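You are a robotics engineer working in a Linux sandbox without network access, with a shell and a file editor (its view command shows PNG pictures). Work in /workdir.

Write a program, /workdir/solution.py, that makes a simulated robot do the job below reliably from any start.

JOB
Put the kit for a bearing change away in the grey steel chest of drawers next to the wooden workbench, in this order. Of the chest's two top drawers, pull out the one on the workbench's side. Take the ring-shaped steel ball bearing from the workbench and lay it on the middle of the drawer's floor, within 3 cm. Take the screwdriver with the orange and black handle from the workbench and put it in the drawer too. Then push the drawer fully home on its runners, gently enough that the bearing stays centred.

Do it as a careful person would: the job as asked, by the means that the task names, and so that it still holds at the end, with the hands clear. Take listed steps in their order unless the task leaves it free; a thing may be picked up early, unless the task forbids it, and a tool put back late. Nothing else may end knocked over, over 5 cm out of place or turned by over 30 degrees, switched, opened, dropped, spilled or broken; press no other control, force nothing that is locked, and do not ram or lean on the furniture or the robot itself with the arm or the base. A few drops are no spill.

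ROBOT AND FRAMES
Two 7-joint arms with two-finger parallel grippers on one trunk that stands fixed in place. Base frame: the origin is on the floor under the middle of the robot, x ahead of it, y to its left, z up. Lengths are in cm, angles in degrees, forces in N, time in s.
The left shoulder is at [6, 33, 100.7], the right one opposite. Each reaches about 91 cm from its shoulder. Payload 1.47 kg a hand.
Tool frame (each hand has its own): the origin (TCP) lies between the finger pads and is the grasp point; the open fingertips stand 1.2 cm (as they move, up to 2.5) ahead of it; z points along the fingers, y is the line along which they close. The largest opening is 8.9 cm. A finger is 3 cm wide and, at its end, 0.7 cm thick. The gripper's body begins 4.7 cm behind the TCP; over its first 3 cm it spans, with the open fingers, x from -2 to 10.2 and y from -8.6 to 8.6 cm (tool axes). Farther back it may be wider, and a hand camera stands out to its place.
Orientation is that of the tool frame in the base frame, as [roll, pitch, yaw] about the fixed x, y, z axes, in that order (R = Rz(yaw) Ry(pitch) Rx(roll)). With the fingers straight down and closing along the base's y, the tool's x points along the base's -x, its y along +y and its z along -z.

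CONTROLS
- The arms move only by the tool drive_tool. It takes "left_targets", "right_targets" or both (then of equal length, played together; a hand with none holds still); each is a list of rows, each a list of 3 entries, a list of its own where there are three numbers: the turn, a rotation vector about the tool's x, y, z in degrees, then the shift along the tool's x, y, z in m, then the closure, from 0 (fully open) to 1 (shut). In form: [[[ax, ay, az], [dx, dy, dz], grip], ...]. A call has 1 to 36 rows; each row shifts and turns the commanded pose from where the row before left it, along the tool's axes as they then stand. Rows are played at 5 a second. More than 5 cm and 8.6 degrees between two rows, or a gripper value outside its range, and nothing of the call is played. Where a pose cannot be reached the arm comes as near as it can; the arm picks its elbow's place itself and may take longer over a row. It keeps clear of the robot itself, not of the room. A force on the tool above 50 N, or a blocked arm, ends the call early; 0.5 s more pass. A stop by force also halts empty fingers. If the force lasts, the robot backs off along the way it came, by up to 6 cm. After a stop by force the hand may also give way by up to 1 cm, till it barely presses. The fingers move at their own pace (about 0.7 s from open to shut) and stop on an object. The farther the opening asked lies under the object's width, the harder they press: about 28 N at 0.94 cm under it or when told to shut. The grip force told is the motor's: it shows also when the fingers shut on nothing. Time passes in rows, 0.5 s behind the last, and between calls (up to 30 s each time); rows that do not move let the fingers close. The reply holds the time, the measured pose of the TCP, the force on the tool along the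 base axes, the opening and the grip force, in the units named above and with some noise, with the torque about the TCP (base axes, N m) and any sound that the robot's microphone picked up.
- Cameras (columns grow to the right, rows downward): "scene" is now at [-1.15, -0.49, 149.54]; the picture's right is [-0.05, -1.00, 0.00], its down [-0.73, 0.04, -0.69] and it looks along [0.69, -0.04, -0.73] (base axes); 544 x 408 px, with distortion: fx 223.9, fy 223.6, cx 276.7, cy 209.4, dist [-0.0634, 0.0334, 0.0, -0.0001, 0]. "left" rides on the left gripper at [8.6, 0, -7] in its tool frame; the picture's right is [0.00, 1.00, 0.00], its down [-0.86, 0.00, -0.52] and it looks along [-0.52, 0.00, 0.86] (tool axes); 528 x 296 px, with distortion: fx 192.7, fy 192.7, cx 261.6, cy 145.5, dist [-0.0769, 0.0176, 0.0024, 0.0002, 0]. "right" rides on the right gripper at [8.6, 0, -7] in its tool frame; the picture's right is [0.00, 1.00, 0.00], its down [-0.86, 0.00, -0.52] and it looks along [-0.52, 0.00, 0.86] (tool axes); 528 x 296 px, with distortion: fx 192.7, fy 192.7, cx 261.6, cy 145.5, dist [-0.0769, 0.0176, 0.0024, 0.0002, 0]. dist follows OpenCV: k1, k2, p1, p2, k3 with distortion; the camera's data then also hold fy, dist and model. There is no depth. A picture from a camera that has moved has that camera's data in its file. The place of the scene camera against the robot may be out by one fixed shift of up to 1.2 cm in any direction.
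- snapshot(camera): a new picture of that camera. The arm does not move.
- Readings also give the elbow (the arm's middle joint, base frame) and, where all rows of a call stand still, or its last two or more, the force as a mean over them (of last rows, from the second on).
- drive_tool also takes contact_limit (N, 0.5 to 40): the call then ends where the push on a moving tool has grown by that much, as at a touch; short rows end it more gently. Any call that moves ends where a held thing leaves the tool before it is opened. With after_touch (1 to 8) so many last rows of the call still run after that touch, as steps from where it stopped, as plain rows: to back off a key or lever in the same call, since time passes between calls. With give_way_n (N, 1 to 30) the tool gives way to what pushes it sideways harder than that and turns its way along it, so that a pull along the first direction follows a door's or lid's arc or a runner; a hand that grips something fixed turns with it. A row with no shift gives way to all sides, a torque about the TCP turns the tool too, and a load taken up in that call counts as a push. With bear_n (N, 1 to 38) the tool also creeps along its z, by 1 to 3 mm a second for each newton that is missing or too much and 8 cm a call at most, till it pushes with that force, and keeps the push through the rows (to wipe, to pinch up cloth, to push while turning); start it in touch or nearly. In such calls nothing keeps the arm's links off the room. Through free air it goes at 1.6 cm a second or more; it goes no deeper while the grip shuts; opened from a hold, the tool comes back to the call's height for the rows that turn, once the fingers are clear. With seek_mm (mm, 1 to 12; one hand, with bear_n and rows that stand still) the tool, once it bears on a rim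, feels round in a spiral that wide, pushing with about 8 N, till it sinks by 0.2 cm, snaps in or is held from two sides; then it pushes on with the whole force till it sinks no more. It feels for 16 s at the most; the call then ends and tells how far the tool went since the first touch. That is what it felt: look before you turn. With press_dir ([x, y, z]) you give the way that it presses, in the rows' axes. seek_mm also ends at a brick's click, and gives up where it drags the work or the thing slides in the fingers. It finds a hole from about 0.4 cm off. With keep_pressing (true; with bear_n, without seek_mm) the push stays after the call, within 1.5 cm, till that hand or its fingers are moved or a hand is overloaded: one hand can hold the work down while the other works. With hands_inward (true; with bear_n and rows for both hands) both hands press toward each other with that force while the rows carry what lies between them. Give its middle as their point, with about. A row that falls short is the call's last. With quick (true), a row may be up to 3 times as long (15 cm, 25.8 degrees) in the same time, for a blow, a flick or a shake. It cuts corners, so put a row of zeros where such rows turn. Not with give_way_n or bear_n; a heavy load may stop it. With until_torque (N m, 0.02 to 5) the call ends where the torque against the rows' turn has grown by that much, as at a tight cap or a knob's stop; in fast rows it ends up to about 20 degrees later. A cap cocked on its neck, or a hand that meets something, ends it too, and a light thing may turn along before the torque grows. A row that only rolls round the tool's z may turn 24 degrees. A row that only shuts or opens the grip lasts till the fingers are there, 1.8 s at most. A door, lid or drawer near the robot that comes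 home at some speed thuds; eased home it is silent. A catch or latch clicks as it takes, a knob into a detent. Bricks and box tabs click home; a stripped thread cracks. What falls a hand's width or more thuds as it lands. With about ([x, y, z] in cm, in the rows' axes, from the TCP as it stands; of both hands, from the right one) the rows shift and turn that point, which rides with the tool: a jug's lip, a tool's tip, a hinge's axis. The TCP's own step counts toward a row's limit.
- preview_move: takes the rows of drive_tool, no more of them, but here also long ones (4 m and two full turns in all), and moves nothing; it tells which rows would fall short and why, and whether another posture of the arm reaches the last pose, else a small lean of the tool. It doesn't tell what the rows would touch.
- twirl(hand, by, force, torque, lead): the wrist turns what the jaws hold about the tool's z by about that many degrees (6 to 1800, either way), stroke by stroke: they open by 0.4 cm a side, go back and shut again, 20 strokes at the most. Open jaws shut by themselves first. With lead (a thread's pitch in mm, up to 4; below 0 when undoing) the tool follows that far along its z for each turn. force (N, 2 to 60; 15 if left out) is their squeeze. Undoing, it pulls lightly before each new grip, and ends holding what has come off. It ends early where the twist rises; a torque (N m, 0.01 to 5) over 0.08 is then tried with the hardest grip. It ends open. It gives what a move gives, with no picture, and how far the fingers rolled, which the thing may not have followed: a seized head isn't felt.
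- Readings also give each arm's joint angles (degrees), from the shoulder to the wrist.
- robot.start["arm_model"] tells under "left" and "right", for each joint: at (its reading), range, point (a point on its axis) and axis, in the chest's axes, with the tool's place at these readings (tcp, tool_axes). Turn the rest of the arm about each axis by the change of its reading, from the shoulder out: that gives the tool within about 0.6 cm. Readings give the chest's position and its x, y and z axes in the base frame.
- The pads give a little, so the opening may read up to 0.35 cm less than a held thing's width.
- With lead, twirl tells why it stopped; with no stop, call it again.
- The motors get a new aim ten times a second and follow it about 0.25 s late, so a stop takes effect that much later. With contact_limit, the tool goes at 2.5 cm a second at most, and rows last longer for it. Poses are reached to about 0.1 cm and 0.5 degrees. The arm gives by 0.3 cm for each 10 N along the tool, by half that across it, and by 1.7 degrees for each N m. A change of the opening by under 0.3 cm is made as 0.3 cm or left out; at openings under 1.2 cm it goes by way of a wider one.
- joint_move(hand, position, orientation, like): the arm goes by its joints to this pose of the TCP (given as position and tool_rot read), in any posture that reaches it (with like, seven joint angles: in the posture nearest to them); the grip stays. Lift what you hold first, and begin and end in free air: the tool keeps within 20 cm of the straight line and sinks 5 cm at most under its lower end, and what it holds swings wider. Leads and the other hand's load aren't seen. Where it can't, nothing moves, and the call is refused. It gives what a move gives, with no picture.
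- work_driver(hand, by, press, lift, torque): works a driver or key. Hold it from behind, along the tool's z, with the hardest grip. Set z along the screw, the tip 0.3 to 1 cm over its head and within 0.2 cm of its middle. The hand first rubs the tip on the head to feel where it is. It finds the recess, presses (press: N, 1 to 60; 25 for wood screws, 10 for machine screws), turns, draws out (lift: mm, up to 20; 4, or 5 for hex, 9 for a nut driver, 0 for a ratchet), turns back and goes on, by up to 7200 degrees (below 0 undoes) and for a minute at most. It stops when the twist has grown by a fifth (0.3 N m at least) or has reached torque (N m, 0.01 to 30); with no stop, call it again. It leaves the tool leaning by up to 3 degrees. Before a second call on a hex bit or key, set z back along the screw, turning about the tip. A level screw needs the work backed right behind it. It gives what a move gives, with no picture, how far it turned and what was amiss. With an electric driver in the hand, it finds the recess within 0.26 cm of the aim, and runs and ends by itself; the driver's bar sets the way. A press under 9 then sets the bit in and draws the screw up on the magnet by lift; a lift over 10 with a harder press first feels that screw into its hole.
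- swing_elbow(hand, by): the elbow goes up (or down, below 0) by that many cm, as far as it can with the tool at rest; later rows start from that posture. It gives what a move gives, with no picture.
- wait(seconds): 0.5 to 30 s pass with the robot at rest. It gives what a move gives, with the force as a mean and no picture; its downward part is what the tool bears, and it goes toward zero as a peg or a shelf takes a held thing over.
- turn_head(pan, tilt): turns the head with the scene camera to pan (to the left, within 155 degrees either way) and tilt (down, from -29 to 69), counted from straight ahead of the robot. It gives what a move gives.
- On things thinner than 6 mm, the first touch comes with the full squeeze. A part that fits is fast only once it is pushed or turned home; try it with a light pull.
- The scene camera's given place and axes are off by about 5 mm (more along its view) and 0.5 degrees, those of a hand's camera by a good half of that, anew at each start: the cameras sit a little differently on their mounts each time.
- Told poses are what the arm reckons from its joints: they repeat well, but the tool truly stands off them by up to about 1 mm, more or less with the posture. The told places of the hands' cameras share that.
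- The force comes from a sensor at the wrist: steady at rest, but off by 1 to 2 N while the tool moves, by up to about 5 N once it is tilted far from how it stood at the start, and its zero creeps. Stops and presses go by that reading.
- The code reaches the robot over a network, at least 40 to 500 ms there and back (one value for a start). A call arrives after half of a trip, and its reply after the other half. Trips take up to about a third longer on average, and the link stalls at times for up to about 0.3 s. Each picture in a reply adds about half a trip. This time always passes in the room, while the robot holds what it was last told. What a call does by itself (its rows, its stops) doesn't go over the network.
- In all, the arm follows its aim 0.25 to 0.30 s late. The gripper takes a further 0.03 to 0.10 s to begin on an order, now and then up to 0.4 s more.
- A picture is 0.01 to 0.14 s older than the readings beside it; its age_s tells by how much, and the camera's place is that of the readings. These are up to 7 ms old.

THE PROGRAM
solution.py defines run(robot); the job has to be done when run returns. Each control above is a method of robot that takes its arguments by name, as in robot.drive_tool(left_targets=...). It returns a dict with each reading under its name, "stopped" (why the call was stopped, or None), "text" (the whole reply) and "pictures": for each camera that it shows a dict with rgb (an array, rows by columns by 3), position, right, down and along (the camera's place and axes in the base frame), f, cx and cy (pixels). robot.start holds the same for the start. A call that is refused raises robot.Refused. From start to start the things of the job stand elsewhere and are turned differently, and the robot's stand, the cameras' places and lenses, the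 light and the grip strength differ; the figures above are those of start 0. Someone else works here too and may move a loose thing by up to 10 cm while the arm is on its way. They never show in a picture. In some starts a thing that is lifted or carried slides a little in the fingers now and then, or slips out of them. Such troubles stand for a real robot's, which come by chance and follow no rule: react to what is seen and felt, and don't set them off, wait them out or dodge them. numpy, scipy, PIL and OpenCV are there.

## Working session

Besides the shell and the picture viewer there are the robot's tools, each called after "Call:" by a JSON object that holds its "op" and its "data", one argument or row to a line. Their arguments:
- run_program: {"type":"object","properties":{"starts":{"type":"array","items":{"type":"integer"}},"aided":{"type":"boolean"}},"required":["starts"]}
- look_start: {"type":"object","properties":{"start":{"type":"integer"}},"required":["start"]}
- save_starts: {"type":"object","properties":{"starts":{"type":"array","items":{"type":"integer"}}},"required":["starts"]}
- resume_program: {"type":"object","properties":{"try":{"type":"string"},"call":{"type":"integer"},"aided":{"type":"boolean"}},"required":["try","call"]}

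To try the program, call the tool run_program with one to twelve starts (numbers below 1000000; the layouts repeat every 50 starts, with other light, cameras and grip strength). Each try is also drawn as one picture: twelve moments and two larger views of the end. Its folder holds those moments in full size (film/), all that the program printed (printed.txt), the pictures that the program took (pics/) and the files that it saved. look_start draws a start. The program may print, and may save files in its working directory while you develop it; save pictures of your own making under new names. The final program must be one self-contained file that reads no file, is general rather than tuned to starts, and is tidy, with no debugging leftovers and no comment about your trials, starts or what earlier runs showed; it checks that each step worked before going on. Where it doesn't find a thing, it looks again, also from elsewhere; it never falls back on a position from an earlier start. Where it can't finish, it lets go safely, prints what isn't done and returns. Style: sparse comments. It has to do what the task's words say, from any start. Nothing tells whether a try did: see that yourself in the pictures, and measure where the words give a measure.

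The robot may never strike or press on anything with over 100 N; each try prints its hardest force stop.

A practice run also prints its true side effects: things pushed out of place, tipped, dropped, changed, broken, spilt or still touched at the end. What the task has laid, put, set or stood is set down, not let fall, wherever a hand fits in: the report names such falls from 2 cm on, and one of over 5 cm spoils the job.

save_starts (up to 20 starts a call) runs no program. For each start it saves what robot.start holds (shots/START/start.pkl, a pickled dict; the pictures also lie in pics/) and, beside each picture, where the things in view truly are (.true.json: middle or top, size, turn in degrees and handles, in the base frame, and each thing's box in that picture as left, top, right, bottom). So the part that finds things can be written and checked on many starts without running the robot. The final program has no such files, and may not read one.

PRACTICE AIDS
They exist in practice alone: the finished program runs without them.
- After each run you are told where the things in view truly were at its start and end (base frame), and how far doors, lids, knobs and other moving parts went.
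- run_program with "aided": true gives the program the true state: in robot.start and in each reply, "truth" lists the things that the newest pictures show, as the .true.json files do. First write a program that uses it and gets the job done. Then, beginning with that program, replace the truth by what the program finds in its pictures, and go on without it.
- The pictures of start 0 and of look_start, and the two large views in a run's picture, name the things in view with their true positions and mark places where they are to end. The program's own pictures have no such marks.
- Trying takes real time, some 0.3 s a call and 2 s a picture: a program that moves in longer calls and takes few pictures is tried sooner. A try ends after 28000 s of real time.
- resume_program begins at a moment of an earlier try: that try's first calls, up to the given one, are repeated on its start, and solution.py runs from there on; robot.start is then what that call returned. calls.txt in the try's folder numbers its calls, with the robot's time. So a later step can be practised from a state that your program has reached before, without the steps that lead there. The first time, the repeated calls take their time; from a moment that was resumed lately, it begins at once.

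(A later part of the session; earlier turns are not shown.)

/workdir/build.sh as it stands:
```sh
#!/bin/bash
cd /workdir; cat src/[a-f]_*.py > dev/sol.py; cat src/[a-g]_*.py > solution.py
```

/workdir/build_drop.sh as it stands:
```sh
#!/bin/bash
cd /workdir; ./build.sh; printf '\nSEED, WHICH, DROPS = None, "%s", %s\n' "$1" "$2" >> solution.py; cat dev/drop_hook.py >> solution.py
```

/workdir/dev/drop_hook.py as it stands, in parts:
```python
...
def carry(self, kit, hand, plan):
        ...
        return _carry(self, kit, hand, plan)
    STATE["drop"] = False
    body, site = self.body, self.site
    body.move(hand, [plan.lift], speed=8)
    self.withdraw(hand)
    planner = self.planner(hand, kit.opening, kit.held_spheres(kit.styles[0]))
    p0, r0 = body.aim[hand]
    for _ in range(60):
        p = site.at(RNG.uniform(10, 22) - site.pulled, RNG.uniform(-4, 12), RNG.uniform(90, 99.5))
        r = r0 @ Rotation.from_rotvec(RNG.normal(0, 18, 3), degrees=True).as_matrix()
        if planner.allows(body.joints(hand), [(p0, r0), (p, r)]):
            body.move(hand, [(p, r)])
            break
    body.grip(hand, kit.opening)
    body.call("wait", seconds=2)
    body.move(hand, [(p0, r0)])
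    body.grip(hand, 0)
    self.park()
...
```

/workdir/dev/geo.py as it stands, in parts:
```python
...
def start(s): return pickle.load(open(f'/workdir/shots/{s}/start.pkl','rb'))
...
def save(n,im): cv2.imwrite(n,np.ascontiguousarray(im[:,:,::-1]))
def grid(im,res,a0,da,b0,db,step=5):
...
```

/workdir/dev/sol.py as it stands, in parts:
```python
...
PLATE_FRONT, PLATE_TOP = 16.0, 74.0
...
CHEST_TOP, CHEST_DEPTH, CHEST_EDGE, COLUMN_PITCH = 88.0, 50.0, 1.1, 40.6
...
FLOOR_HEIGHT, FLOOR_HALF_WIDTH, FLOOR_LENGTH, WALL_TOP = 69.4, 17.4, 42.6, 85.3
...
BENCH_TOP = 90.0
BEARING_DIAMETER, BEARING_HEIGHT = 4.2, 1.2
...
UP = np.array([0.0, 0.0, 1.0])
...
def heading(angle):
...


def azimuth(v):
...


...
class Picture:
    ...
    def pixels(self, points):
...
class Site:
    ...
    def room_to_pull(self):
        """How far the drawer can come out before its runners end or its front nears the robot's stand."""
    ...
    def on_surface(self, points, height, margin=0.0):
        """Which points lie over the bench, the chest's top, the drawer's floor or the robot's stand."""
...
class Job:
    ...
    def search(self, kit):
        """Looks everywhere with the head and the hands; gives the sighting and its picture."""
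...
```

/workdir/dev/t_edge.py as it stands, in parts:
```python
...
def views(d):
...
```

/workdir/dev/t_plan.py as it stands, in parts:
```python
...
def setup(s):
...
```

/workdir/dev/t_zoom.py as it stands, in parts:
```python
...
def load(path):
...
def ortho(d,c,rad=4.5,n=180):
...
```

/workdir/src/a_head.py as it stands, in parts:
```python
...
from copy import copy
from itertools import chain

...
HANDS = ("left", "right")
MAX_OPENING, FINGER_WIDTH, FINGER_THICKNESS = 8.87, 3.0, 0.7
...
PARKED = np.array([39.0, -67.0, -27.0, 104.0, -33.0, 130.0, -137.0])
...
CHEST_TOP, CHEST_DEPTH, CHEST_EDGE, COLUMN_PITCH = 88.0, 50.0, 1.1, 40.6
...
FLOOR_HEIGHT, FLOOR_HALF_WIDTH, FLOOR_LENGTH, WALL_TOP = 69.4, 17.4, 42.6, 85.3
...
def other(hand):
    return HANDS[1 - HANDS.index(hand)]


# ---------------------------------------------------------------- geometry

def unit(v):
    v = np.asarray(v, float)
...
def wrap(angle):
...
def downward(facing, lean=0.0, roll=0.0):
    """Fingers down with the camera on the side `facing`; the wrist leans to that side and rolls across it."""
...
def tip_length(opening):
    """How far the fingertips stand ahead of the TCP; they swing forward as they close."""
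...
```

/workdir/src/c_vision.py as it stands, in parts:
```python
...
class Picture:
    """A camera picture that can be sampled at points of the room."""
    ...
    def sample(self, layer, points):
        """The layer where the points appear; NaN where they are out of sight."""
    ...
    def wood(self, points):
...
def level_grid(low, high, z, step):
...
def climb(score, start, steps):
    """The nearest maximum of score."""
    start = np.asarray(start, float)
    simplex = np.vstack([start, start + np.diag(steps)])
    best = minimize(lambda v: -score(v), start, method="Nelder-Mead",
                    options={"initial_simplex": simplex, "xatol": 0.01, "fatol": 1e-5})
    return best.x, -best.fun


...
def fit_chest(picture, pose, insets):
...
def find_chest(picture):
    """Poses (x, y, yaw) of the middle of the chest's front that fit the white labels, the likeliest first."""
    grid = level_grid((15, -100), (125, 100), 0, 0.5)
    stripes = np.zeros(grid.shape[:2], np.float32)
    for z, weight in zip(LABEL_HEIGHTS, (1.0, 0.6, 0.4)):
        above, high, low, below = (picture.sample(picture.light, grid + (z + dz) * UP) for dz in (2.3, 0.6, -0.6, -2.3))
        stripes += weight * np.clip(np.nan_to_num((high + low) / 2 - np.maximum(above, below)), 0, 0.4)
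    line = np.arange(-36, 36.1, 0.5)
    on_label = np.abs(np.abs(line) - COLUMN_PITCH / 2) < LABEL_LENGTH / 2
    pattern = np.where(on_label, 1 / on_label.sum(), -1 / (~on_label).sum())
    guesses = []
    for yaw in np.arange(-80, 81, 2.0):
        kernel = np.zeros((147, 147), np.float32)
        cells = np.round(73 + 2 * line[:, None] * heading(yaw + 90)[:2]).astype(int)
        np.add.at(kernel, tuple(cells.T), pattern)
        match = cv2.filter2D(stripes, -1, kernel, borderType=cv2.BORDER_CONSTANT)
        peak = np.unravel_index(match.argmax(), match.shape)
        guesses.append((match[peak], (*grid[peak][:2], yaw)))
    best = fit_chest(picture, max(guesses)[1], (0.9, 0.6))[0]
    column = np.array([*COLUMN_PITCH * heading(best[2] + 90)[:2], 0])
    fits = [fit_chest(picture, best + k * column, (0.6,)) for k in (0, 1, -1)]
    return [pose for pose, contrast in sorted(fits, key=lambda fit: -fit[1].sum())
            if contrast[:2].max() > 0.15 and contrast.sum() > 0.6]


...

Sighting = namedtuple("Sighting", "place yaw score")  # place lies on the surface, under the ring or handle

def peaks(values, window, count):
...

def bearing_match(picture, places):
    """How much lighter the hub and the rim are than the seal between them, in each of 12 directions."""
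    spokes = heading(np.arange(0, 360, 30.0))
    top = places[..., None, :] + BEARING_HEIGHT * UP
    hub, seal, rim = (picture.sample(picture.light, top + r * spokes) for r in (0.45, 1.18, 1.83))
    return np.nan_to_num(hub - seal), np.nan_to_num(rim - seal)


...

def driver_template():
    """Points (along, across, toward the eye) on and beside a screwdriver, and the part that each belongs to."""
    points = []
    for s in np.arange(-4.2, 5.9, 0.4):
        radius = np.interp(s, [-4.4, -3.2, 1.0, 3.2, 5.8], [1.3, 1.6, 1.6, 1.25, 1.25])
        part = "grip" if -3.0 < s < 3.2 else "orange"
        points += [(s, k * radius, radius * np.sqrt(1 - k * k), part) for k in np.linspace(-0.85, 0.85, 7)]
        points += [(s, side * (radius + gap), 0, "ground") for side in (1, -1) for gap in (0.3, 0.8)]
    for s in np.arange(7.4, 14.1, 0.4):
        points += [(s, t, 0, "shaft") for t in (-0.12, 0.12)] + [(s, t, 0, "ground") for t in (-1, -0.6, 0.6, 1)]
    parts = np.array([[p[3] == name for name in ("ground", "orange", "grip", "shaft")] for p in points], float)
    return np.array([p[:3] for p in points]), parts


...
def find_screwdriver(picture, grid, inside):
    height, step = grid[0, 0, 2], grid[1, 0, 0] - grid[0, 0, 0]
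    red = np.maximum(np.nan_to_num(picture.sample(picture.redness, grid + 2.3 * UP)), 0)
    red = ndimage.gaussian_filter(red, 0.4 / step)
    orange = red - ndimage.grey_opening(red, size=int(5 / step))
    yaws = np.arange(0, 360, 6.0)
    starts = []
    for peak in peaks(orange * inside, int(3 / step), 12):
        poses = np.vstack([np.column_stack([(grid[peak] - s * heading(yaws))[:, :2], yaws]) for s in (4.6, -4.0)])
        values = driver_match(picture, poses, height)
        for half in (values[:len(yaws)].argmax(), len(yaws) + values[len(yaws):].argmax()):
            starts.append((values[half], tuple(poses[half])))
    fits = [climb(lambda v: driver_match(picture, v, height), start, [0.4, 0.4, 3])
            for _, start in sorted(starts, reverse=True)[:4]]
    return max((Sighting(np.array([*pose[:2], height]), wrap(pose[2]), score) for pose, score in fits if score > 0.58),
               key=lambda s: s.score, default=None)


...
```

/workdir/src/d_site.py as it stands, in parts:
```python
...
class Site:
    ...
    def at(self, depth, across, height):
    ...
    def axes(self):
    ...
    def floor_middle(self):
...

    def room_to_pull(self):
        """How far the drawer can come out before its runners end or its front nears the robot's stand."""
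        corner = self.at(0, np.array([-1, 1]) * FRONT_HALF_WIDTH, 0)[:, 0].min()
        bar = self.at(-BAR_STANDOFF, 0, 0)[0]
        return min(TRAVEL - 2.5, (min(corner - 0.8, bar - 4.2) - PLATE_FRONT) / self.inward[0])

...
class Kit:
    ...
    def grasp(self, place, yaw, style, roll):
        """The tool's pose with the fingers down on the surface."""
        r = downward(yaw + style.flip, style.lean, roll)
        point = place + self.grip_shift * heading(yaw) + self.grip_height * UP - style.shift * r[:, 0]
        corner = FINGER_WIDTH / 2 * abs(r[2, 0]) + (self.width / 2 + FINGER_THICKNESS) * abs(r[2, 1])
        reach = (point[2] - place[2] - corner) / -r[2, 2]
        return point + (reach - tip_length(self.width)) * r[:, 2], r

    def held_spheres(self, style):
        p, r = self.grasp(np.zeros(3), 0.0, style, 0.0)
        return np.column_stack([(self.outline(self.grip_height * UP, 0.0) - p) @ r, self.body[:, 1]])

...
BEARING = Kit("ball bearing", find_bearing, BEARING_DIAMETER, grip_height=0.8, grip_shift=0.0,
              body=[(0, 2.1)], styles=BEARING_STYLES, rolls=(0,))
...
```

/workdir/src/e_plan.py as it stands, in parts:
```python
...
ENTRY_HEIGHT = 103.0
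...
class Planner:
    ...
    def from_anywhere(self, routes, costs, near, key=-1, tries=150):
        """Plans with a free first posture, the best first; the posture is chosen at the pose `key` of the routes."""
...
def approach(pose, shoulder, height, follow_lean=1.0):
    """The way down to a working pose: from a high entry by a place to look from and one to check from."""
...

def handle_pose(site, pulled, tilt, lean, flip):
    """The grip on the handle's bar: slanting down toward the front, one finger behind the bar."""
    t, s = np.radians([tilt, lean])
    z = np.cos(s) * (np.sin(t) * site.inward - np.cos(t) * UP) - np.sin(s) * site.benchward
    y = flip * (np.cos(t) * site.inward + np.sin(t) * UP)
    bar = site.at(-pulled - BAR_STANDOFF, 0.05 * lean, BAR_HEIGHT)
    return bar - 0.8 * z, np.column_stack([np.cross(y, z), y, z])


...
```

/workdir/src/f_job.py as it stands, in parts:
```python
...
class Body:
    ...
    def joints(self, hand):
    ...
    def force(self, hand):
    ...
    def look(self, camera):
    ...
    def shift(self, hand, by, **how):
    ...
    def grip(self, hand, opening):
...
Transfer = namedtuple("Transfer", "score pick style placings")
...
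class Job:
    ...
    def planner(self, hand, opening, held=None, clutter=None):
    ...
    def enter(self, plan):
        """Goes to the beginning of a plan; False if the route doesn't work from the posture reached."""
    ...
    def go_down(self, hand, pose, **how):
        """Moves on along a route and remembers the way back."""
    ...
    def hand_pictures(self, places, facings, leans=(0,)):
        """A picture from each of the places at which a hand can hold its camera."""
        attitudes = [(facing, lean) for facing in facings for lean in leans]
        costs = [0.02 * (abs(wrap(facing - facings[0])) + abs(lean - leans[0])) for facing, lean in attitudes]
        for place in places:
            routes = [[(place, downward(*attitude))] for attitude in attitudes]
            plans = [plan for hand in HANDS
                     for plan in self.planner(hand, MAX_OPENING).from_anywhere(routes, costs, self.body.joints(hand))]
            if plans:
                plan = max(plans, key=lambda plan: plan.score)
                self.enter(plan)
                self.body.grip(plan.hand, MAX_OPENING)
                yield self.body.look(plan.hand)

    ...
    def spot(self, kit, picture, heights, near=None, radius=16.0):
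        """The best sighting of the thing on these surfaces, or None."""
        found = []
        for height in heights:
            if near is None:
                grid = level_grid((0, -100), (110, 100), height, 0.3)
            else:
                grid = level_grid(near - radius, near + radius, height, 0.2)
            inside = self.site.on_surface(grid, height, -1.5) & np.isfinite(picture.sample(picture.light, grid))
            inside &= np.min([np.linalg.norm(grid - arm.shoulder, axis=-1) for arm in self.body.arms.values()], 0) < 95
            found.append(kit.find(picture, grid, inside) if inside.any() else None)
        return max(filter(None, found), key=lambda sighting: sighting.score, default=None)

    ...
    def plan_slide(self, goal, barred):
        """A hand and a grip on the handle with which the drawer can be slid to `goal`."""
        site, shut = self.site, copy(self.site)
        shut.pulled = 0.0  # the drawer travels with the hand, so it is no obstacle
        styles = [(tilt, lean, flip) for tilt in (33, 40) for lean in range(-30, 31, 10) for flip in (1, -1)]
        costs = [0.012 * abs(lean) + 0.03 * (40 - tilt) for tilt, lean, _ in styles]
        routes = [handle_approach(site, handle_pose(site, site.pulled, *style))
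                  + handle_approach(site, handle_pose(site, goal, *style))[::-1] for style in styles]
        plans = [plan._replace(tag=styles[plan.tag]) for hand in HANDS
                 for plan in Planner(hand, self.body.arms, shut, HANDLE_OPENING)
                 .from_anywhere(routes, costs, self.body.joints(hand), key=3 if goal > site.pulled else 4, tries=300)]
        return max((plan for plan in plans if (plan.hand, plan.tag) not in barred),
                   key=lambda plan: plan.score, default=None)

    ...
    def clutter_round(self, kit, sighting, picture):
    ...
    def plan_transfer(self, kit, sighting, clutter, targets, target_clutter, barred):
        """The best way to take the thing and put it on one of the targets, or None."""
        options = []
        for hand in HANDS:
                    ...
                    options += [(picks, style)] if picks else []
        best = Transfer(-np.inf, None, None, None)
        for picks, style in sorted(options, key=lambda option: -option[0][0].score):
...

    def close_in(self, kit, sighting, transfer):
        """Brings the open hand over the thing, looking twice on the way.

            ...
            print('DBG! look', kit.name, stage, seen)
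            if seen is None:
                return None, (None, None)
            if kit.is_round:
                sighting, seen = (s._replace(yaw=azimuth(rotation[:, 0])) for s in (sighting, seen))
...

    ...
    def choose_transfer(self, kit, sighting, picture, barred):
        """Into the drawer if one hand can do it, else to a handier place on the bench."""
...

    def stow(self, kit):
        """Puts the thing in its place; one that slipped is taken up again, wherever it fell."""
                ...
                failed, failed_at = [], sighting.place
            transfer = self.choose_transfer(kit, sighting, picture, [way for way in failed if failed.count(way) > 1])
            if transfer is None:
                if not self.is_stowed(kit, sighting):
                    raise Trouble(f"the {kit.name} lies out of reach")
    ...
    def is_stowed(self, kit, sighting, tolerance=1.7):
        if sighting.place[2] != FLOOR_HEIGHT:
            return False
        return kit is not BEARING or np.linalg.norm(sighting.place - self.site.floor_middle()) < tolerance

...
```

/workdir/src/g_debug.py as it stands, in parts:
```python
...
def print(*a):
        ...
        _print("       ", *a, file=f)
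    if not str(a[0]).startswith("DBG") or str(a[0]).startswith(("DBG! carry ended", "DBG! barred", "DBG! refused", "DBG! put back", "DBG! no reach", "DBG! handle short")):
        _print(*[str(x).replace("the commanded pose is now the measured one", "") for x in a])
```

View /workdir/pics/zedge.png

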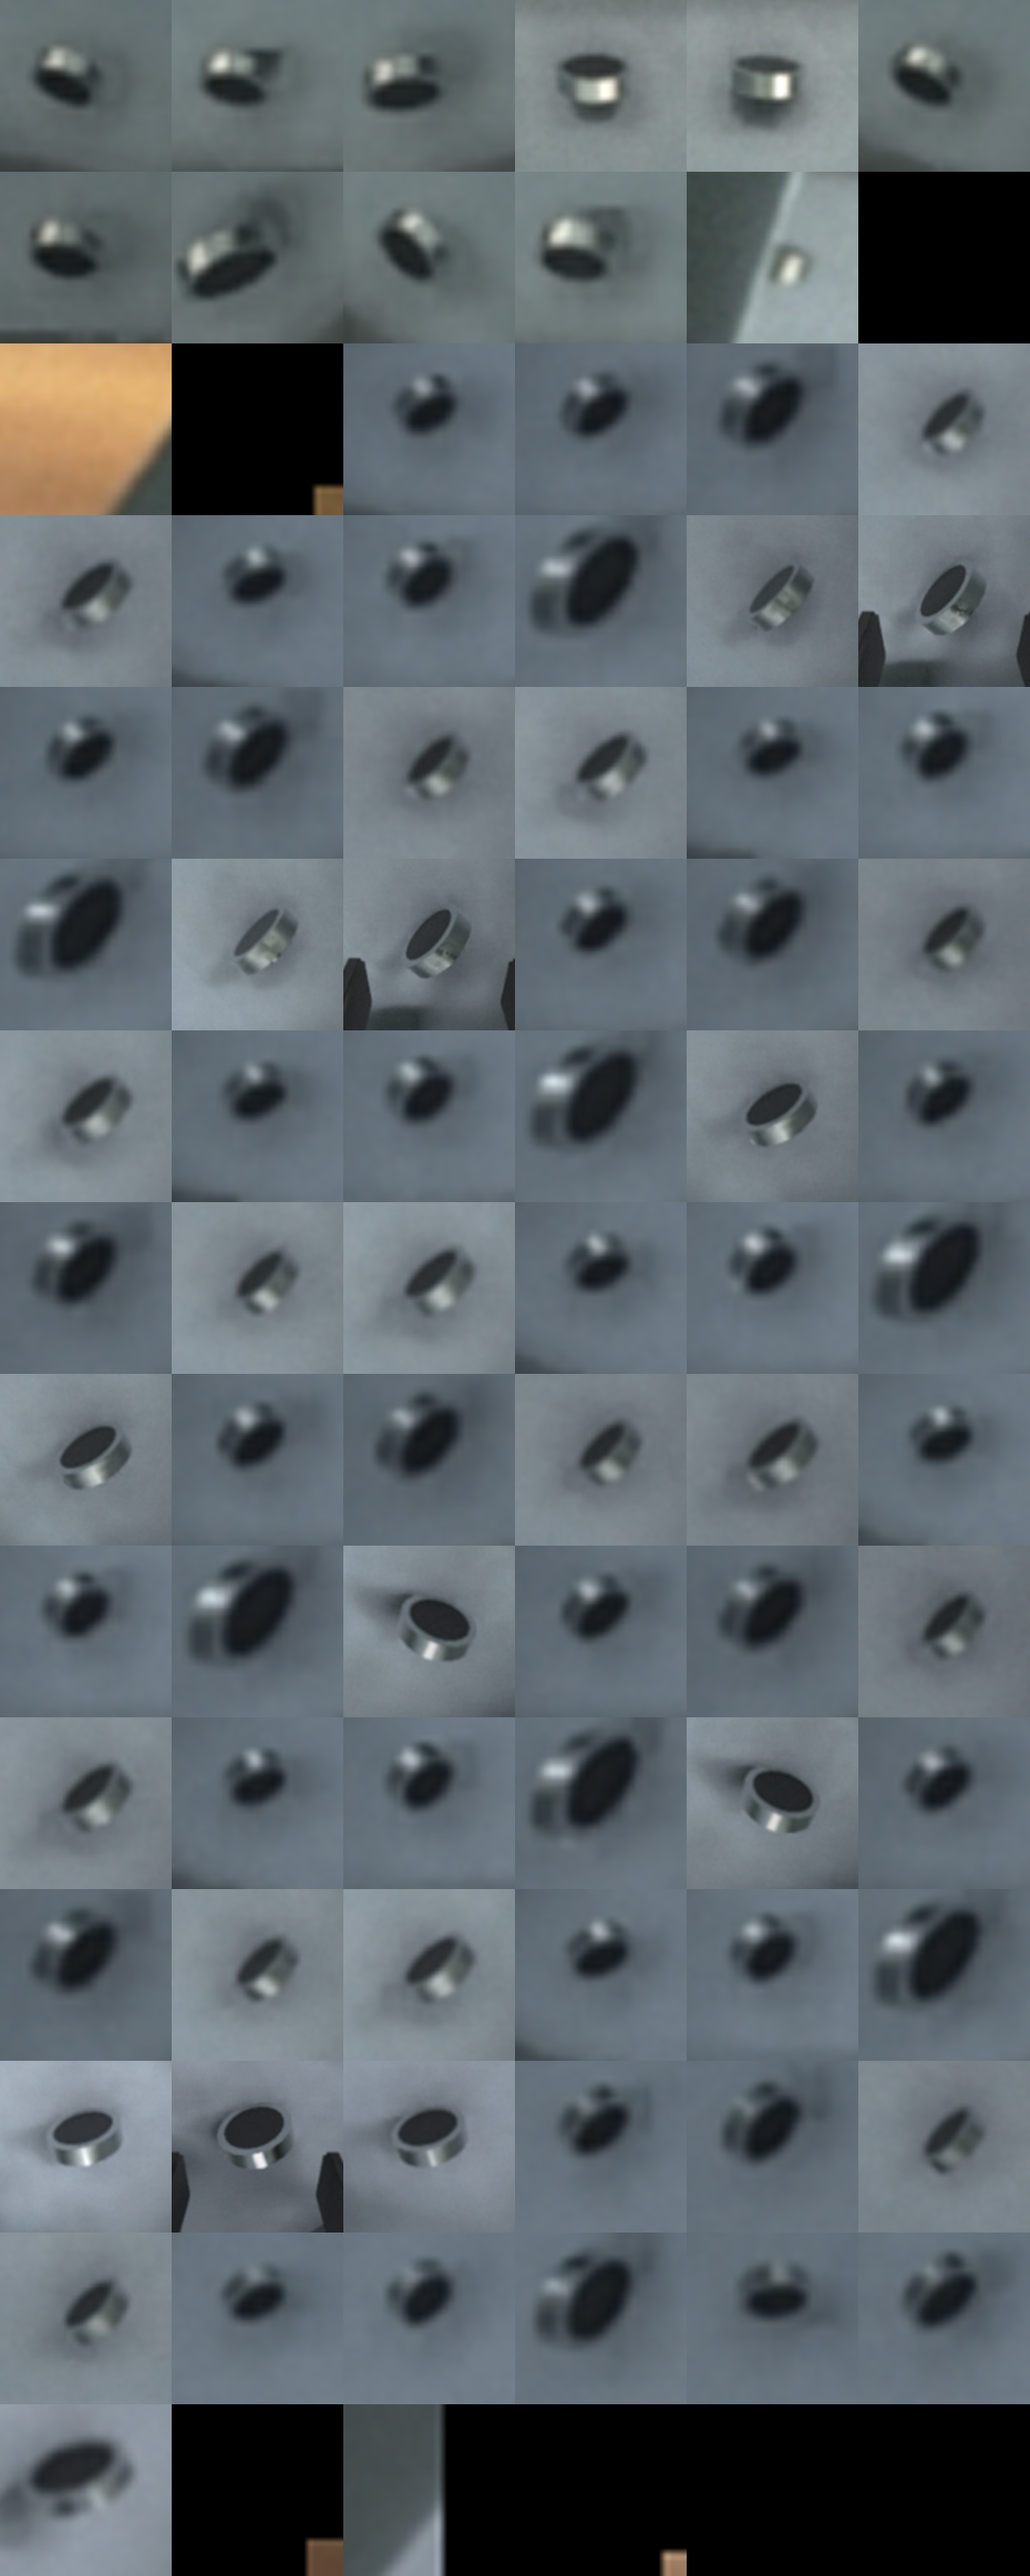

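```bash
cd /workdir && python3 - <<'E'
p='src/c_vision.py'; s=open(p).read()
s=s.replace('''Sighting = namedtuple("Sighting", "place yaw score")  # place lies on the surface, under the ring or handle''',
'''# `place` lies on the surface, under the ring or the handle. An upright ring stands on its edge, facing `yaw`.
Sighting = namedtuple("Sighting", "place yaw score upright", defaults=[False])''')
old=s[s.index('def bearing_match'):s.index('def driver_template')]
new='''SPOKES = heading(np.arange(0, 360, 30.0))


def bearing_face(places, yaw, radius):
    """A circle on the bearing's top face or, with a yaw, on the face of one that stands on its edge."""
    if yaw is None:
        return places[..., None, :] + BEARING_HEIGHT * UP + radius * SPOKES
    middles = places + BEARING_DIAMETER / 2 * UP + BEARING_HEIGHT / 2 * heading(yaw)
    return middles[..., None, :] + radius * SPOKES[:, :2] @ np.array([heading(yaw + 90), UP])


def bearing_contrast(picture, places, yaw):
    """How much lighter the hub and the rim are than the seal between them, along each spoke."""
    hub, seal, rim = (picture.sample(picture.light, bearing_face(places, yaw, r)) for r in (0.45, 1.18, 1.83))
    return np.nan_to_num(hub - seal), np.nan_to_num(rim - seal)


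def bearing_match(picture, places, yaw=None):
    """One face shows a light hub in the dark seal, the other is dark all over; both have a light rim."""
    hub, rim = bearing_contrast(picture, places, yaw)
    with_hub = np.sort(np.minimum(hub, 2 * rim + 0.1), -1)[..., 1:5].mean(-1)
    plain = np.sort(rim, -1)[..., :4].mean(-1) - np.abs(hub).mean(-1)
    close = np.linalg.norm(places - picture.eye, axis=-1) < 25  # the polished hub then mirrors the dark gripper
    return np.maximum(with_hub + 0.12 * close, plain + 0.03)


def flat_bearings(picture, grid, inside):
    def centring(v):
        hub, rim = bearing_contrast(picture, np.array([*v, height]), None)
        return np.clip(hub, 0, 1).mean() + np.minimum(rim, 1).mean() - hub.std()

    height = grid[0, 0, 2]
    match = np.zeros(inside.shape)
    match[inside] = bearing_match(picture, grid[inside])
    places = [np.array([*climb(centring, grid[peak][:2], [0.15, 0.15])[0], height]) for peak in peaks(match, 9, 6)]
    return [Sighting(place, 0.0, float(bearing_match(picture, place))) for place in places]


def upright_bearings(picture, grid, inside):
    height, step = grid[0, 0, 2], grid[1, 0, 0] - grid[0, 0, 0]
    light = np.nan_to_num(picture.sample(picture.light, grid + BEARING_DIAMETER / 2 * UP))
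    dark = ndimage.gaussian_filter(ndimage.grey_closing(light, size=int(4 / step)) - light, 0.6 / step)
    around = level_grid((-1.2, -1.2), (1.3, 1.3), 0, 0.2).reshape(-1, 3)
    found = []
    for peak in peaks(dark * inside, int(3 / step), 3):
        places, yaws = grid[peak] + around, azimuth(picture.eye - grid[peak]) + np.arange(-70, 71, 10)
        match = np.array([bearing_match(picture, places, yaw) for yaw in yaws])
        j, k = np.unravel_index(match.argmax(), match.shape)
        pose, score = climb(lambda v: bearing_match(picture, np.array([*v[:2], height]), v[2]),
                            [*places[k][:2], yaws[j]], [0.1, 0.1, 5])
        found.append(Sighting(np.array([*pose[:2], height]), pose[2], score, True))
    return found


def is_steel(picture, sighting):
    yaw = sighting.yaw if sighting.upright else None
    face = np.array([bearing_face(sighting.place, yaw, r) for r in (0.4, 1.1, 1.6)])
    around = sighting.place + 3.6 * SPOKES
    on_wood = picture.wood(around).mean() > 0.5
    limit = np.nanmedian(picture.sample(picture.warmth, around)) - 0.25 if on_wood else 0.35
    return np.nan_to_num(picture.sample(picture.warmth, face), nan=1).mean() < limit


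def find_bearing(picture, grid, inside):
    found = flat_bearings(picture, grid, inside) + upright_bearings(picture, grid, inside)
    return max((s for s in found if s.score > 0.2 and is_steel(picture, s)), key=lambda s: s.score, default=None)


'''
s=s.replace(old,new); open(p,'w').write(s)
E
./build.sh; cd dev; export OMP_NUM_THREADS=1 OPENBLAS_NUM_THREADS=1; cat > t_up.py <<'E'
from t_edge import *
import pickle,time
np.set_printoptions(precision=2,suppress=True)
def both(P,c):
    h=c[2]; grid=level_grid(c[:2]-8,c[:2]+8,h,0.2); ins=np.isfinite(P.sample(P.light,grid))&(np.linalg.norm(grid-c,axis=-1)<5)
    if not ins.any(): return None
    f=max([s for s in flat_bearings(P,grid,ins) if is_steel(P,s)],key=lambda s:s.score,default=Sighting(c,0,-1))
    u=max([s for s in upright_bearings(P,grid,ins) if is_steel(P,s)],key=lambda s:s.score,default=Sighting(c,0,-1))
    v=P.eye-c; return f,u,np.degrees(np.arcsin(v[2]/np.linalg.norm(v))),np.linalg.norm(v)
rows=[]
for d in sorted(glob.glob('../runs/01[678]_*')+glob.glob('../runs/021_*')):
    for o in views(d):
        if o['b'] and o['b'][1][2]<92.5:
            c=np.array(o['b'][1]); up=45<o['b'][3]<135; c[2]=69.4 if c[2]<80 else 90
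            r=both(Picture(load(o['path']),o['w']),c)
            if r: rows.append((up,c,o['b'][2],*r,o['path'][8:]))
pickle.dump(rows,open('up.pkl','wb'))
E
time python3 t_up.py; cat > t_up2.py <<'E'
from t_edge import *
import pickle
rows=pickle.load(open('up.pkl','rb'))
def line(r):
    up,c,yaw,f,u,e,d,p=r
    return f'{p[4:]:32s} el {e:3.0f} d {d:3.0f} flat {f.score:5.2f} up {u.score:5.2f} err {np.linalg.norm(u.place-c):.1f} yawerr {(u.yaw-yaw)%180-90:4.0f}'
F=[r for r in rows if not r[0]]; U=[r for r in rows if r[0]]
print('flat',len(F),'upright',len(U))
for r in sorted([r for r in F if r[4].score>0.15],key=lambda r:r[3].score-r[4].score)[:14]: print(line(r))
print(); seen=set()
for r in U:
    k=(r[-1][:11],round(r[5]/2),round(r[6]/3),round(r[4].score*8))
    if k not in seen: seen.add(k); print(line(r))
E
python3 t_up2.py
```

```text
flat 296 upright 85
start26/pics/110_left.png        el  53 d  24 flat  0.26 up  0.50 err 0.5 yawerr  -58
start12/pics/092_right.png       el  45 d  22 flat  0.81 up  0.84 err 0.8 yawerr  -53
start26/pics/007_scene.png       el  44 d  85 flat  0.39 up  0.42 err 0.5 yawerr  -86
start33/pics/007_scene.png       el  46 d  82 flat  0.39 up  0.41 err 0.7 yawerr  -29
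start9/pics/047_scene.png        el  46 d  82 flat  0.47 up  0.49 err 1.6 yawerr  -39
start40/pics/045_right.png       el  48 d  21 flat  0.87 up  0.89 err 0.7 yawerr  -84
start9/pics/008_scene.png        el  47 d  81 flat  0.42 up  0.44 err 1.7 yawerr  -36
start33/pics/122_scene.png       el  53 d 100 flat  0.23 up  0.25 err 0.8 yawerr  -31
start33/pics/007_scene.png       el  46 d  82 flat  0.41 up  0.43 err 0.8 yawerr  -27
start21/pics/124_left.png        el  48 d  15 flat  0.93 up  0.95 err 0.8 yawerr  -32
start33/pics/174_left.png        el  45 d  21 flat  0.61 up  0.62 err 0.7 yawerr  -59
start40/pics/062_right.png       el  44 d  22 flat  0.76 up  0.77 err 0.9 yawerr  -80
start10/pics/042_scene.png       el  44 d  84 flat  0.65 up  0.66 err 1.9 yawerr   55
start10/pics/007_scene.png       el  45 d  84 flat  0.65 up  0.66 err 1.7 yawerr   59

start4/pics/219_scene.png        el  60 d  91 flat  0.01 up  0.20 err 1.0 yawerr   -2
start4/pics/222_scene.png        el  60 d  92 flat  0.01 up  0.21 err 1.3 yawerr   -0
start4/pics/228_left.png         el  66 d  44 flat  0.02 up  0.31 err 0.7 yawerr   -2
start4/pics/231_left.png         el  74 d  42 flat  0.02 up  0.05 err 2.0 yawerr   -7
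start4/pics/239_scene.png        el  58 d  91 flat  0.02 up  0.25 err 1.1 yawerr    2
start4/pics/242_scene.png        el  58 d  94 flat  0.01 up  0.32 err 1.1 yawerr    2
start4/pics/248_scene.png        el  61 d  94 flat  0.01 up  0.28 err 1.3 yawerr    0
start4/pics/251_right.png        el  53 d  62 flat  0.09 up  0.18 err 1.7 yawerr  -83
start4/pics/256_right.png        el  53 d  62 flat -1.00 up -1.00 err 0.0 yawerr    4
start4/pics/262_right.png        el  38 d  81 flat -1.00 up -1.00 err 0.0 yawerr    4
start9/pics/369_scene.png        el  56 d  95 flat  0.01 up  0.14 err 1.6 yawerr    9
start9/pics/372_scene.png        el  56 d  96 flat  0.02 up  0.23 err 1.6 yawerr    1
start9/pics/375_scene.png        el  55 d  98 flat  0.04 up  0.33 err 1.5 yawerr    1
start9/pics/378_left.png         el  65 d  45 flat  0.06 up  0.20 err 0.6 yawerr    0
start9/pics/381_left.png         el  67 d  44 flat  0.07 up  0.28 err 0.7 yawerr   -2
start9/pics/389_scene.png        el  54 d  95 flat  0.02 up  0.24 err 1.8 yawerr   -2
start9/pics/392_scene.png        el  54 d  99 flat  0.24 up  0.54 err 1.3 yawerr   -4
start9/pics/399_left.png         el  70 d  21 flat  0.25 up  0.32 err 0.5 yawerr   -1
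start9/pics/401_left.png         el  59 d  15 flat  0.13 up  0.61 err 0.5 yawerr   -1
start9/pics/474_left.png         el  61 d  21 flat  0.19 up  0.64 err 0.4 yawerr   -1
start9/pics/488_left.png         el  65 d  45 flat  0.03 up  0.18 err 0.7 yawerr    1
start9/pics/543_left.png         el  54 d  21 flat  0.13 up  0.76 err 0.5 yawerr    0
start9/pics/606_right.png        el  60 d  20 flat  0.20 up  0.73 err 0.7 yawerr    0
start9/pics/608_right.png        el  50 d  15 flat  0.74 up  0.85 err 1.0 yawerr    4
start9/pics/619_right.png        el  56 d  22 flat  0.20 up  0.80 err 0.8 yawerr   -0
start9/pics/630_scene.png        el  54 d  98 flat  0.03 up  0.30 err 1.6 yawerr   -2
start9/pics/633_left.png         el  61 d  47 flat  0.09 up  0.17 err 0.8 yawerr    2
start9/pics/636_left.png         el  65 d  45 flat  0.11 up  0.25 err 0.7 yawerr    2
start9/pics/641_scene.png        el  55 d  96 flat  0.02 up  0.17 err 1.9 yawerr    4
start9/pics/653_scene.png        el  57 d  98 flat  0.02 up  0.20 err 1.5 yawerr    7
start9/pics/657_right.png        el  47 d  67 flat  0.03 up  0.42 err 1.0 yawerr   -5
start9/pics/665_right.png        el  34 d  88 flat -1.00 up  0.03 err 3.3 yawerr   78
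real	0m52.946s
user	0m51.101s
sys	0m1.294s
```

```bash
cd /workdir/dev; export OMP_NUM_THREADS=1 OPENBLAS_NUM_THREADS=1; cat > t_false2.py <<'E'
from t_edge import *
from t_plan import setup
import pickle,re
np.set_printoptions(precision=1,suppress=True)
rows=[]; sites={}; n=0
for d in sorted(glob.glob('../runs/01[678]_*')+glob.glob('../runs/021_*')):
  s=int(re.search(r'start(\d+)',d)[1])%50
  if s not in sites: sites[s]=setup(s)
  j,site=sites[s]; site.pulled=site.room_to_pull()
  for o in views(d)[:60]:
    P=Picture(load(o['path']),o['w']); n+=1
    for h in (BENCH_TOP,FLOOR_HEIGHT,CHEST_TOP,PLATE_TOP):
        grid=level_grid((0,-100),(110,100),h,0.3)
        ins=site.on_surface(grid,h,-1.5)
        ins[ins]=np.isfinite(P.sample(P.light,grid[ins]))
        ins&=np.min([np.linalg.norm(grid-a.shoulder,axis=-1) for a in j.body.arms.values()],0)<95
        if not ins.any(): continue
        for u in upright_bearings(P,grid,ins):
            if u.score>0.12 and is_steel(P,u):
                if o['b'] and np.linalg.norm(P.pixels(u.place+2*UP)-P.pixels(np.array(o['b'][1])))<3*P.focal[0]/np.linalg.norm(P.eye-o['b'][1]) and abs(o['b'][1][2]-h)<3: continue
                rows.append((u.score,u.place,o['path'],np.linalg.norm(u.place-P.eye)))
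rows.sort(key=lambda r:-r[0]); pickle.dump(rows,open('false.pkl','wb')); print(n,len(rows))
for r in rows[:24]: print(f'{r[0]:.2f}',r[1],r[2][8:],f'{r[3]:.0f}')
ims=[ortho(load(r[2]),r[1]+2.1*UP,n=140) for r in rows[:24]]; ims+=[0*ims[0]]*(24-len(ims))
Image.fromarray(np.vstack([np.hstack(ims[k:k+8]) for k in range(0,24,8)])).save('../pics/zfalse.png')
E
time python3 t_false2.py
```

```text
357 190
0.63 [46.2 -3.8 90. ] 017_start26/pics/099_right.png 38
0.55 [46.  -3.9 90. ] 018_start26/pics/078_right.png 39
0.36 [41.   1.1 90. ] 017_start36/pics/118_left.png 31
0.35 [41.1  1.2 90. ] 018_start36/pics/111_left.png 31
0.35 [41.1  1.2 90. ] 017_start36/pics/139_left.png 31
0.33 [41.1  0.9 90. ] 018_start36/pics/088_left.png 31
0.33 [42.2  0.8 90. ] 018_start36/pics/134_right.png 31
0.31 [42.1  0.8 90. ] 017_start36/pics/162_right.png 31
0.24 [ 65.1 -29.6  90. ] 018_start33/pics/211_right.png 13
0.24 [49.1 16.  69.4] 018_start26/pics/112_left.png 19
0.21 [39.9 31.7 69.4] 017_start5/pics/155_right.png 20
0.20 [55.6  3.7 88. ] 016_start7/pics/053_right.png 23
0.19 [63.5  5.  90. ] 016_start27/pics/055_left.png 16
0.19 [48.2 -1.3 90. ] 018_start36/pics/113_left.png 21
0.19 [39.7 18.1 69.4] 016_start7/pics/093_right.png 19
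0.18 [ 63.2 -27.9  90. ] 017_start33/pics/137_right.png 16
0.17 [45.5  0.2 90. ] 017_start30/pics/057_left.png 17
0.17 [ 79.  -19.1  90. ] 018_start26/pics/080_right.png 16
0.17 [58.2 -2.7 88. ] 018_start33/pics/077_right.png 23
0.16 [48.1 20.9 69.4] 016_start27/pics/097_right.png 24
0.16 [64.  -5.9 90. ] 017_start30/pics/086_right.png 15
0.15 [56.1 -6.  90. ] 017_start40/pics/071_right.png 24
0.15 [43.4 22.2 69.4] 018_start36/pics/149_right.png 20
0.15 [39.6 22.7 69.4] 017_start30/pics/100_right.png 20
real	2m29.313s
user	2m22.264s
sys	0m6.983s
```

View /workdir/pics/zfalse.png

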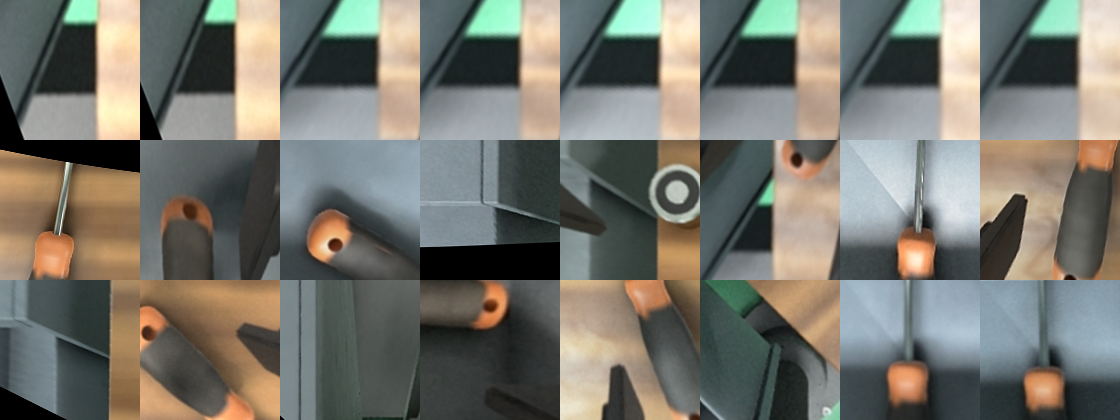

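```bash
cd /workdir && python3 - <<'E'
p='src/c_vision.py'; s=open(p).read()
s=s.replace('''    close = np.linalg.norm(places - picture.eye, axis=-1) < 25  # the polished hub then mirrors the dark gripper
    return np.maximum(with_hub + 0.12 * close, plain + 0.03)
''','''    if yaw is None:  # from close above, the polished hub mirrors the dark gripper
        with_hub = with_hub + 0.12 * (np.linalg.norm(places - picture.eye, axis=-1) < 25)
    return np.maximum(with_hub, plain + 0.03)
''')
old=s[s.index('def is_steel'):s.index('def driver_template')]
new='''def is_bearing(picture, sighting):
    face = np.array([bearing_face(sighting.place, sighting.yaw if sighting.upright else None, r) for r in (0.4, 1.1, 1.6)])
    around = sighting.place + 3.6 * SPOKES
    on_wood = picture.wood(around).mean() > 0.5
    if sighting.score < 0.2 or (sighting.upright and not on_wood and sighting.place[2] != FLOOR_HEIGHT):
        return False
    limit = np.nanmedian(picture.sample(picture.warmth, around)) - 0.25 if on_wood else 0.35
    return np.nan_to_num(picture.sample(picture.warmth, face), nan=1).mean() < limit


def find_bearing(picture, grid, inside):
    flat, upright = (best(s for s in find(picture, grid, inside) if is_bearing(picture, s))
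                     for find in (flat_bearings, upright_bearings))
    # Seen at a slant the two look alike, so it takes a clear lead for the bearing to count as upright.
    if flat and upright and np.linalg.norm(flat.place - upright.place) < 3 and upright.score > flat.score + 0.28:
        return upright
    return flat or upright


'''
s=s.replace(old,new)
s=s.replace('''    return max((Sighting(np.array([*pose[:2], height]), wrap(pose[2]), score) for pose, score in fits if score > 0.58),
               key=lambda s: s.score, default=None)''','''    return best(Sighting(np.array([*pose[:2], height]), wrap(pose[2]), score) for pose, score in fits if score > 0.58)''')
s=s.replace('''    best = minimize(lambda v: -score(v), start, method="Nelder-Mead",
                    options={"initial_simplex": simplex, "xatol": 0.01, "fatol": 1e-5})
    return best.x, -best.fun''','''    top = minimize(lambda v: -score(v), start, method="Nelder-Mead",
                   options={"initial_simplex": simplex, "xatol": 0.01, "fatol": 1e-5})
    return top.x, -top.fun''')
s=s.replace('''    best = fit_chest(picture, max(guesses)[1], (0.9, 0.6))[0]
    column = np.array([*COLUMN_PITCH * heading(best[2] + 90)[:2], 0])
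    fits = [fit_chest(picture, best + k * column, (0.6,)) for k in (0, 1, -1)]''','''    guess = fit_chest(picture, max(guesses)[1], (0.9, 0.6))[0]
    column = np.array([*COLUMN_PITCH * heading(guess[2] + 90)[:2], 0])
    fits = [fit_chest(picture, guess + k * column, (0.6,)) for k in (0, 1, -1)]''')
open(p,'w').write(s)

p='src/a_head.py'; s=open(p).read()
s=s.replace('''    return HANDS[1 - HANDS.index(hand)]
''','''    return HANDS[1 - HANDS.index(hand)]


def best(candidates):
    return max(candidates, key=lambda candidate: candidate.score, default=None)
''')
s+='''def fingers_at(point, level, r, opening):
    """The tool's pose with its axis through the point and the fingers' lowest corner at this level."""
    corner = FINGER_WIDTH / 2 * abs(r[2, 0]) + (opening / 2 + FINGER_THICKNESS) * abs(r[2, 1])
    reach = (point[2] - level - corner) / -r[2, 2]
    return point + (reach - tip_length(opening)) * r[:, 2], r


'''
open(p,'w').write(s)

p='src/d_site.py'; s=open(p).read()
old=s[s.index('        corner = FINGER_WIDTH / 2 * abs'):s.index('    def held_spheres')]
s=s.replace(old,'''        return fingers_at(point, place[2], r, self.width)

''')
s=s.replace('''    def room_to_pull(self):''','''    def clear_of_walls(self, place, margin):
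        """The nearest place on the drawer's floor that keeps this far from its walls."""
        limits = np.array([FLOOR_LENGTH / 2, FLOOR_HALF_WIDTH, margin]) - margin
        return self.floor_middle() + np.clip(self.axes() @ (place - self.floor_middle()), -limits, limits) @ self.axes()

    def room_to_pull(self):''')
open(p,'w').write(s)

p='src/e_plan.py'; s=open(p).read()
s=s.replace('''def handle_pose(''','''def raking_routes(sighting, goal, shoulder):
    """Strokes of the shut fingers toward the goal: on the bearing's top, or against an upright one from behind."""
    way, starts = unit(goal - sighting.place), [(0.0, BEARING_HEIGHT - 0.4, 0.0)]
    if sighting.upright:
        way = heading(sighting.yaw + 180 * (heading(sighting.yaw) @ way < 0))
        starts = [(3.4, 3.0, 0.0), (0.0, BEARING_DIAMETER - 0.4, 3.0)]
    routes, costs = [], []
    for (behind, height, cost), lean, yaw in product(starts, (0, 15, 28, 36, 44, -30, -46), range(0, 360, 15)):
        r = downward(azimuth(way) + yaw, lean)
        point = sighting.place - behind * way + height * UP - 0.6 * np.clip(lean / 14, -1, 1) * heading(azimuth(way) + yaw)
        p, _ = fingers_at(point, point[2], r, 0.0)
        routes.append(approach((p, r), shoulder, ENTRY_HEIGHT) + approach((p + 6 * way, r), shoulder, ENTRY_HEIGHT)[::-1])
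        costs.append(cost + 0.0015 * lean ** 2)
    return routes, costs


def handle_pose(''')
open(p,'w').write(s)

p='src/a_head.py'; s=open(p).read()
s=s.replace("from itertools import chain","from itertools import chain, product"); open(p,'w').write(s)

p='src/f_job.py'; s=open(p).read()
s=s.replace('''            plans = [plan for hand in HANDS
                     for plan in self.planner(hand, MAX_OPENING).from_anywhere(routes, costs, self.body.joints(hand))]
            if plans:
                plan = max(plans, key=lambda plan: plan.score)
''','''            plan = best(plan for hand in HANDS
                        for plan in self.planner(hand, MAX_OPENING).from_anywhere(routes, costs, self.body.joints(hand)))
            if plan:
''')
s=s.replace('''        return max(filter(None, found), key=lambda sighting: sighting.score, default=None)''',
'''        return max(filter(None, found), key=lambda sighting: (not sighting.upright, sighting.score), default=None)''')
s=s.replace('''        return max((plan for plan in plans if (plan.hand, plan.tag) not in barred),
                   key=lambda plan: plan.score, default=None)''','''        return best(plan for plan in plans if (plan.hand, plan.tag) not in barred)''')
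old=s[s.index('        best = Transfer(-np.inf'):s.index('    def close_in')]
s=s.replace(old,old.replace('best','chosen'))
s=s.replace('''            if seen is None:
                return None, (None, None)
            if kit.is_round:''','''            if seen is None or seen.upright:
                return None, (seen, picture)
            if kit.is_round:''')
s=s.replace('''    def stow(self, kit):''','''    def rake(self, sighting, picture):
        """Tips the bearing over if it stands on edge, else drags it into the open; False if no hand can."""
        body, site, height = self.body, self.site, sighting.place[2]
        if height == FLOOR_HEIGHT:
            goal = site.floor_middle() - 5 * site.inward
            sighting = sighting._replace(place=site.clear_of_walls(sighting.place, BEARING_DIAMETER / 2 + 0.1))
        elif height == BENCH_TOP:
            goal = site.at(site.bench_front + 18, site.bench_edge + 20, height)
        else:
            return False
        clutter = self.clutter_round(BEARING, sighting, picture)
        plan = best(plan for hand in HANDS for plan in self.planner(hand, 0.0, clutter=clutter).from_anywhere(
            *raking_routes(sighting, goal, body.arms[hand].shoulder), body.joints(hand), key=3, tries=300))
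        print('DBG! rake', sighting, plan and (plan.hand, plan.score, plan.tag))
        if plan is None:
            return False
        hand = plan.hand
        if self.enter(plan) and self.go_down(hand, plan.route[1], speed=12):
            body.grip(hand, 0)
            seen = self.spot(BEARING, body.look(hand), [height], sighting.place, 3.0)
            error = seen.place - sighting.place if seen and seen.upright == sighting.upright else np.zeros(3)
            check, start, end, *way_out = [(p + error, r) for p, r in plan.route[2:]]
            print('DBG! rake sees', seen, error)
            if self.go_down(hand, check, touch=8):
                self.go_down(hand, start, speed=1.5, touch=3)
                print('DBG! rake at', body.pose(hand)[0] - start[0], body.force(hand))
                if body.shift(hand, end[0] - start[0], touch=15, loaded=True):
                    self.way_out[hand] = way_out
        return True

    def stow(self, kit):''')
s=s.replace('''            transfer = self.choose_transfer(kit, sighting, picture, [way for way in failed if failed.count(way) > 1])
            if transfer is None:
''','''            barred = [way for way in failed if failed.count(way) > 1]
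            transfer = None if sighting.upright else self.choose_transfer(kit, sighting, picture, barred)
            if transfer is None and kit is BEARING and self.rake(sighting, picture):
                sighting = None
                continue
            if transfer is None:
''')
s=s.replace('''        if sighting.place[2] != FLOOR_HEIGHT:
            return False
        return kit is not''','''        if sighting.place[2] != FLOOR_HEIGHT or sighting.upright:
            return False
        return kit is not''')
open(p,'w').write(s)
E
tail -n 22 src/a_head.py; ./build.sh; cd dev; export OMP_NUM_THREADS=1 OPENBLAS_NUM_THREADS=1; cat > t_rake.py <<'E'
from t_plan import *
s=int(sys.argv[1]); pull=float(sys.argv[2]); up=len(sys.argv)>3
j,site=setup(s); site.pulled=pull
for d in (4.1,7,14,21,25,28,31,34,37):
    out=f'{d:5.1f} (depth {d-pull:5.1f}) '
    for a in (-15.2,-12,0,12,15.2):
        sg=Sighting(site.at(d-pull,a,FLOOR_HEIGHT),float(sys.argv[3]) if up else 0,1,up)
        p=best(p for h in HANDS for p in j.planner(h,0.0).from_anywhere(*raking_routes(sg,site.floor_middle()-5*site.inward,j.body.arms[h].shoulder),PARKED,key=3,tries=300))
        out+=f' {p.hand[0]}{p.tag//168}{(0, 15, 28, 36, 44, -30, -46)[p.tag%168//24]:4d}' if p else '    -- '
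    print(out,flush=True)
E
time python3 t_rake.py 0 26.2; python3 t_rake.py 0 26.2 0;  python3 t_rake.py 0 26.2 90
```

```text
def transposed(r):
    return np.swapaxes(r, -1, -2)


def downward(facing, lean=0.0, roll=0.0):
    """Fingers down with the camera on the side `facing`; the wrist leans to that side and rolls across it."""
    return turn("z", facing) @ turn("x", roll) @ turn("y", lean) @ turn("x", 180)


def tip_length(opening):
    """How far the fingertips stand ahead of the TCP; they swing forward as they close."""
    return 1.2 + 5.5 * (np.sqrt(1 - ((opening / 2 - 0.9) / 5.5) ** 2) - 0.764)


def fingers_at(point, level, r, opening):
    """The tool's pose with its axis through the point and the fingers' lowest corner at this level."""
    corner = FINGER_WIDTH / 2 * abs(r[2, 0]) + (opening / 2 + FINGER_THICKNESS) * abs(r[2, 1])
    reach = (point[2] - level - corner) / -r[2, 2]
    return point + (reach - tip_length(opening)) * r[:, 2], r


  4.1 (depth -22.1)  l0  28 l0  28 l0  28 l0  28 l0  28
  7.0 (depth -19.2)  l0  36 l0  15 l0  15 l0  15 l0  36
 14.0 (depth -12.2)  l0  36 l0  15 l0  15 l0  15 l0  36
 21.0 (depth  -5.2)  l0  36 l0  15 l0  15 r0  15 l0  28
 25.0 (depth  -1.2)  l0  36 l0  28 l0  28 r0  28 l0  36
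 28.0 (depth   1.8)  l0  36 l0  36 r0  28 r0  28 l0  36
 31.0 (depth   4.8)  l0  44 l0  44 r0  36 r0  36 r0  44
 34.0 (depth   7.8)     --     --     --     --     -- 
 37.0 (depth  10.8)     --     --     --     --     -- 
  4.1 (depth -22.1)  l1  28 l1  28 l1  28 l1  28 l1  28
  7.0 (depth -19.2)  l0  36 l1  15 l1  15 l1  15 l0  36
 14.0 (depth -12.2)  l0  36 l0  15 l0   0 l0  15 l0  36
 21.0 (depth  -5.2)  l0  36 r0  28 l0  15 r0  28 r0  28
 25.0 (depth  -1.2)  r0  44 r0  36 l0  28 r0  36 l0  44
 28.0 (depth   1.8)  r1  44 r1  36 r1  28 r1  36 l1  44
 31.0 (depth   4.8)     --     --     --     --     -- 
 34.0 (depth   7.8)     --     --     --     --     -- 
 37.0 (depth  10.8)     --     --     --     --     -- 
  4.1 (depth -22.1)  l1  28 l0  28 l0  28 l0  28 l1  28
  7.0 (depth -19.2)  l1  28 l1  28 l0  15 l1  28 l1 -46
 14.0 (depth -12.2)  l1  36 l1  15 l0   0 l1  15 l1 -46
 21.0 (depth  -5.2)  l1  36 l1  15 l0  15 r1  15 r1  28
 25.0 (depth  -1.2)  l1  28 l1  28 l0  28 r1  28 r1  28
 28.0 (depth   1.8)  l1  44 l0  44 r0  36 r0  44 r1  44
 31.0 (depth   4.8)     --  l0  44 r0  44 r0  44    -- 
 34.0 (depth   7.8)     --     --     --     --     -- 
 37.0 (depth  10.8)     --     --     --     --     -- 
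real	0m17.869s
user	0m17.106s
sys	0m0.702s
```

```bash
cd /workdir && sed -i 's/RNG.uniform(10, 22) - site.pulled, RNG.uniform(-4, 12), RNG.uniform(90, 99.5)/RNG.uniform(6.5, 19) - site.pulled, RNG.uniform(-13.5, 13.5), RNG.uniform(90, 99.5)/; s/RNG.normal(0, 18, 3)/RNG.normal(0, 24, 3)/' dev/drop_hook.py && sed -i 's/"DBG! handle short")/"DBG! handle short", "DBG! rake")/' src/g_debug.py && ./build_drop.sh "ball bearing" 8
```

```text
(no output)
```

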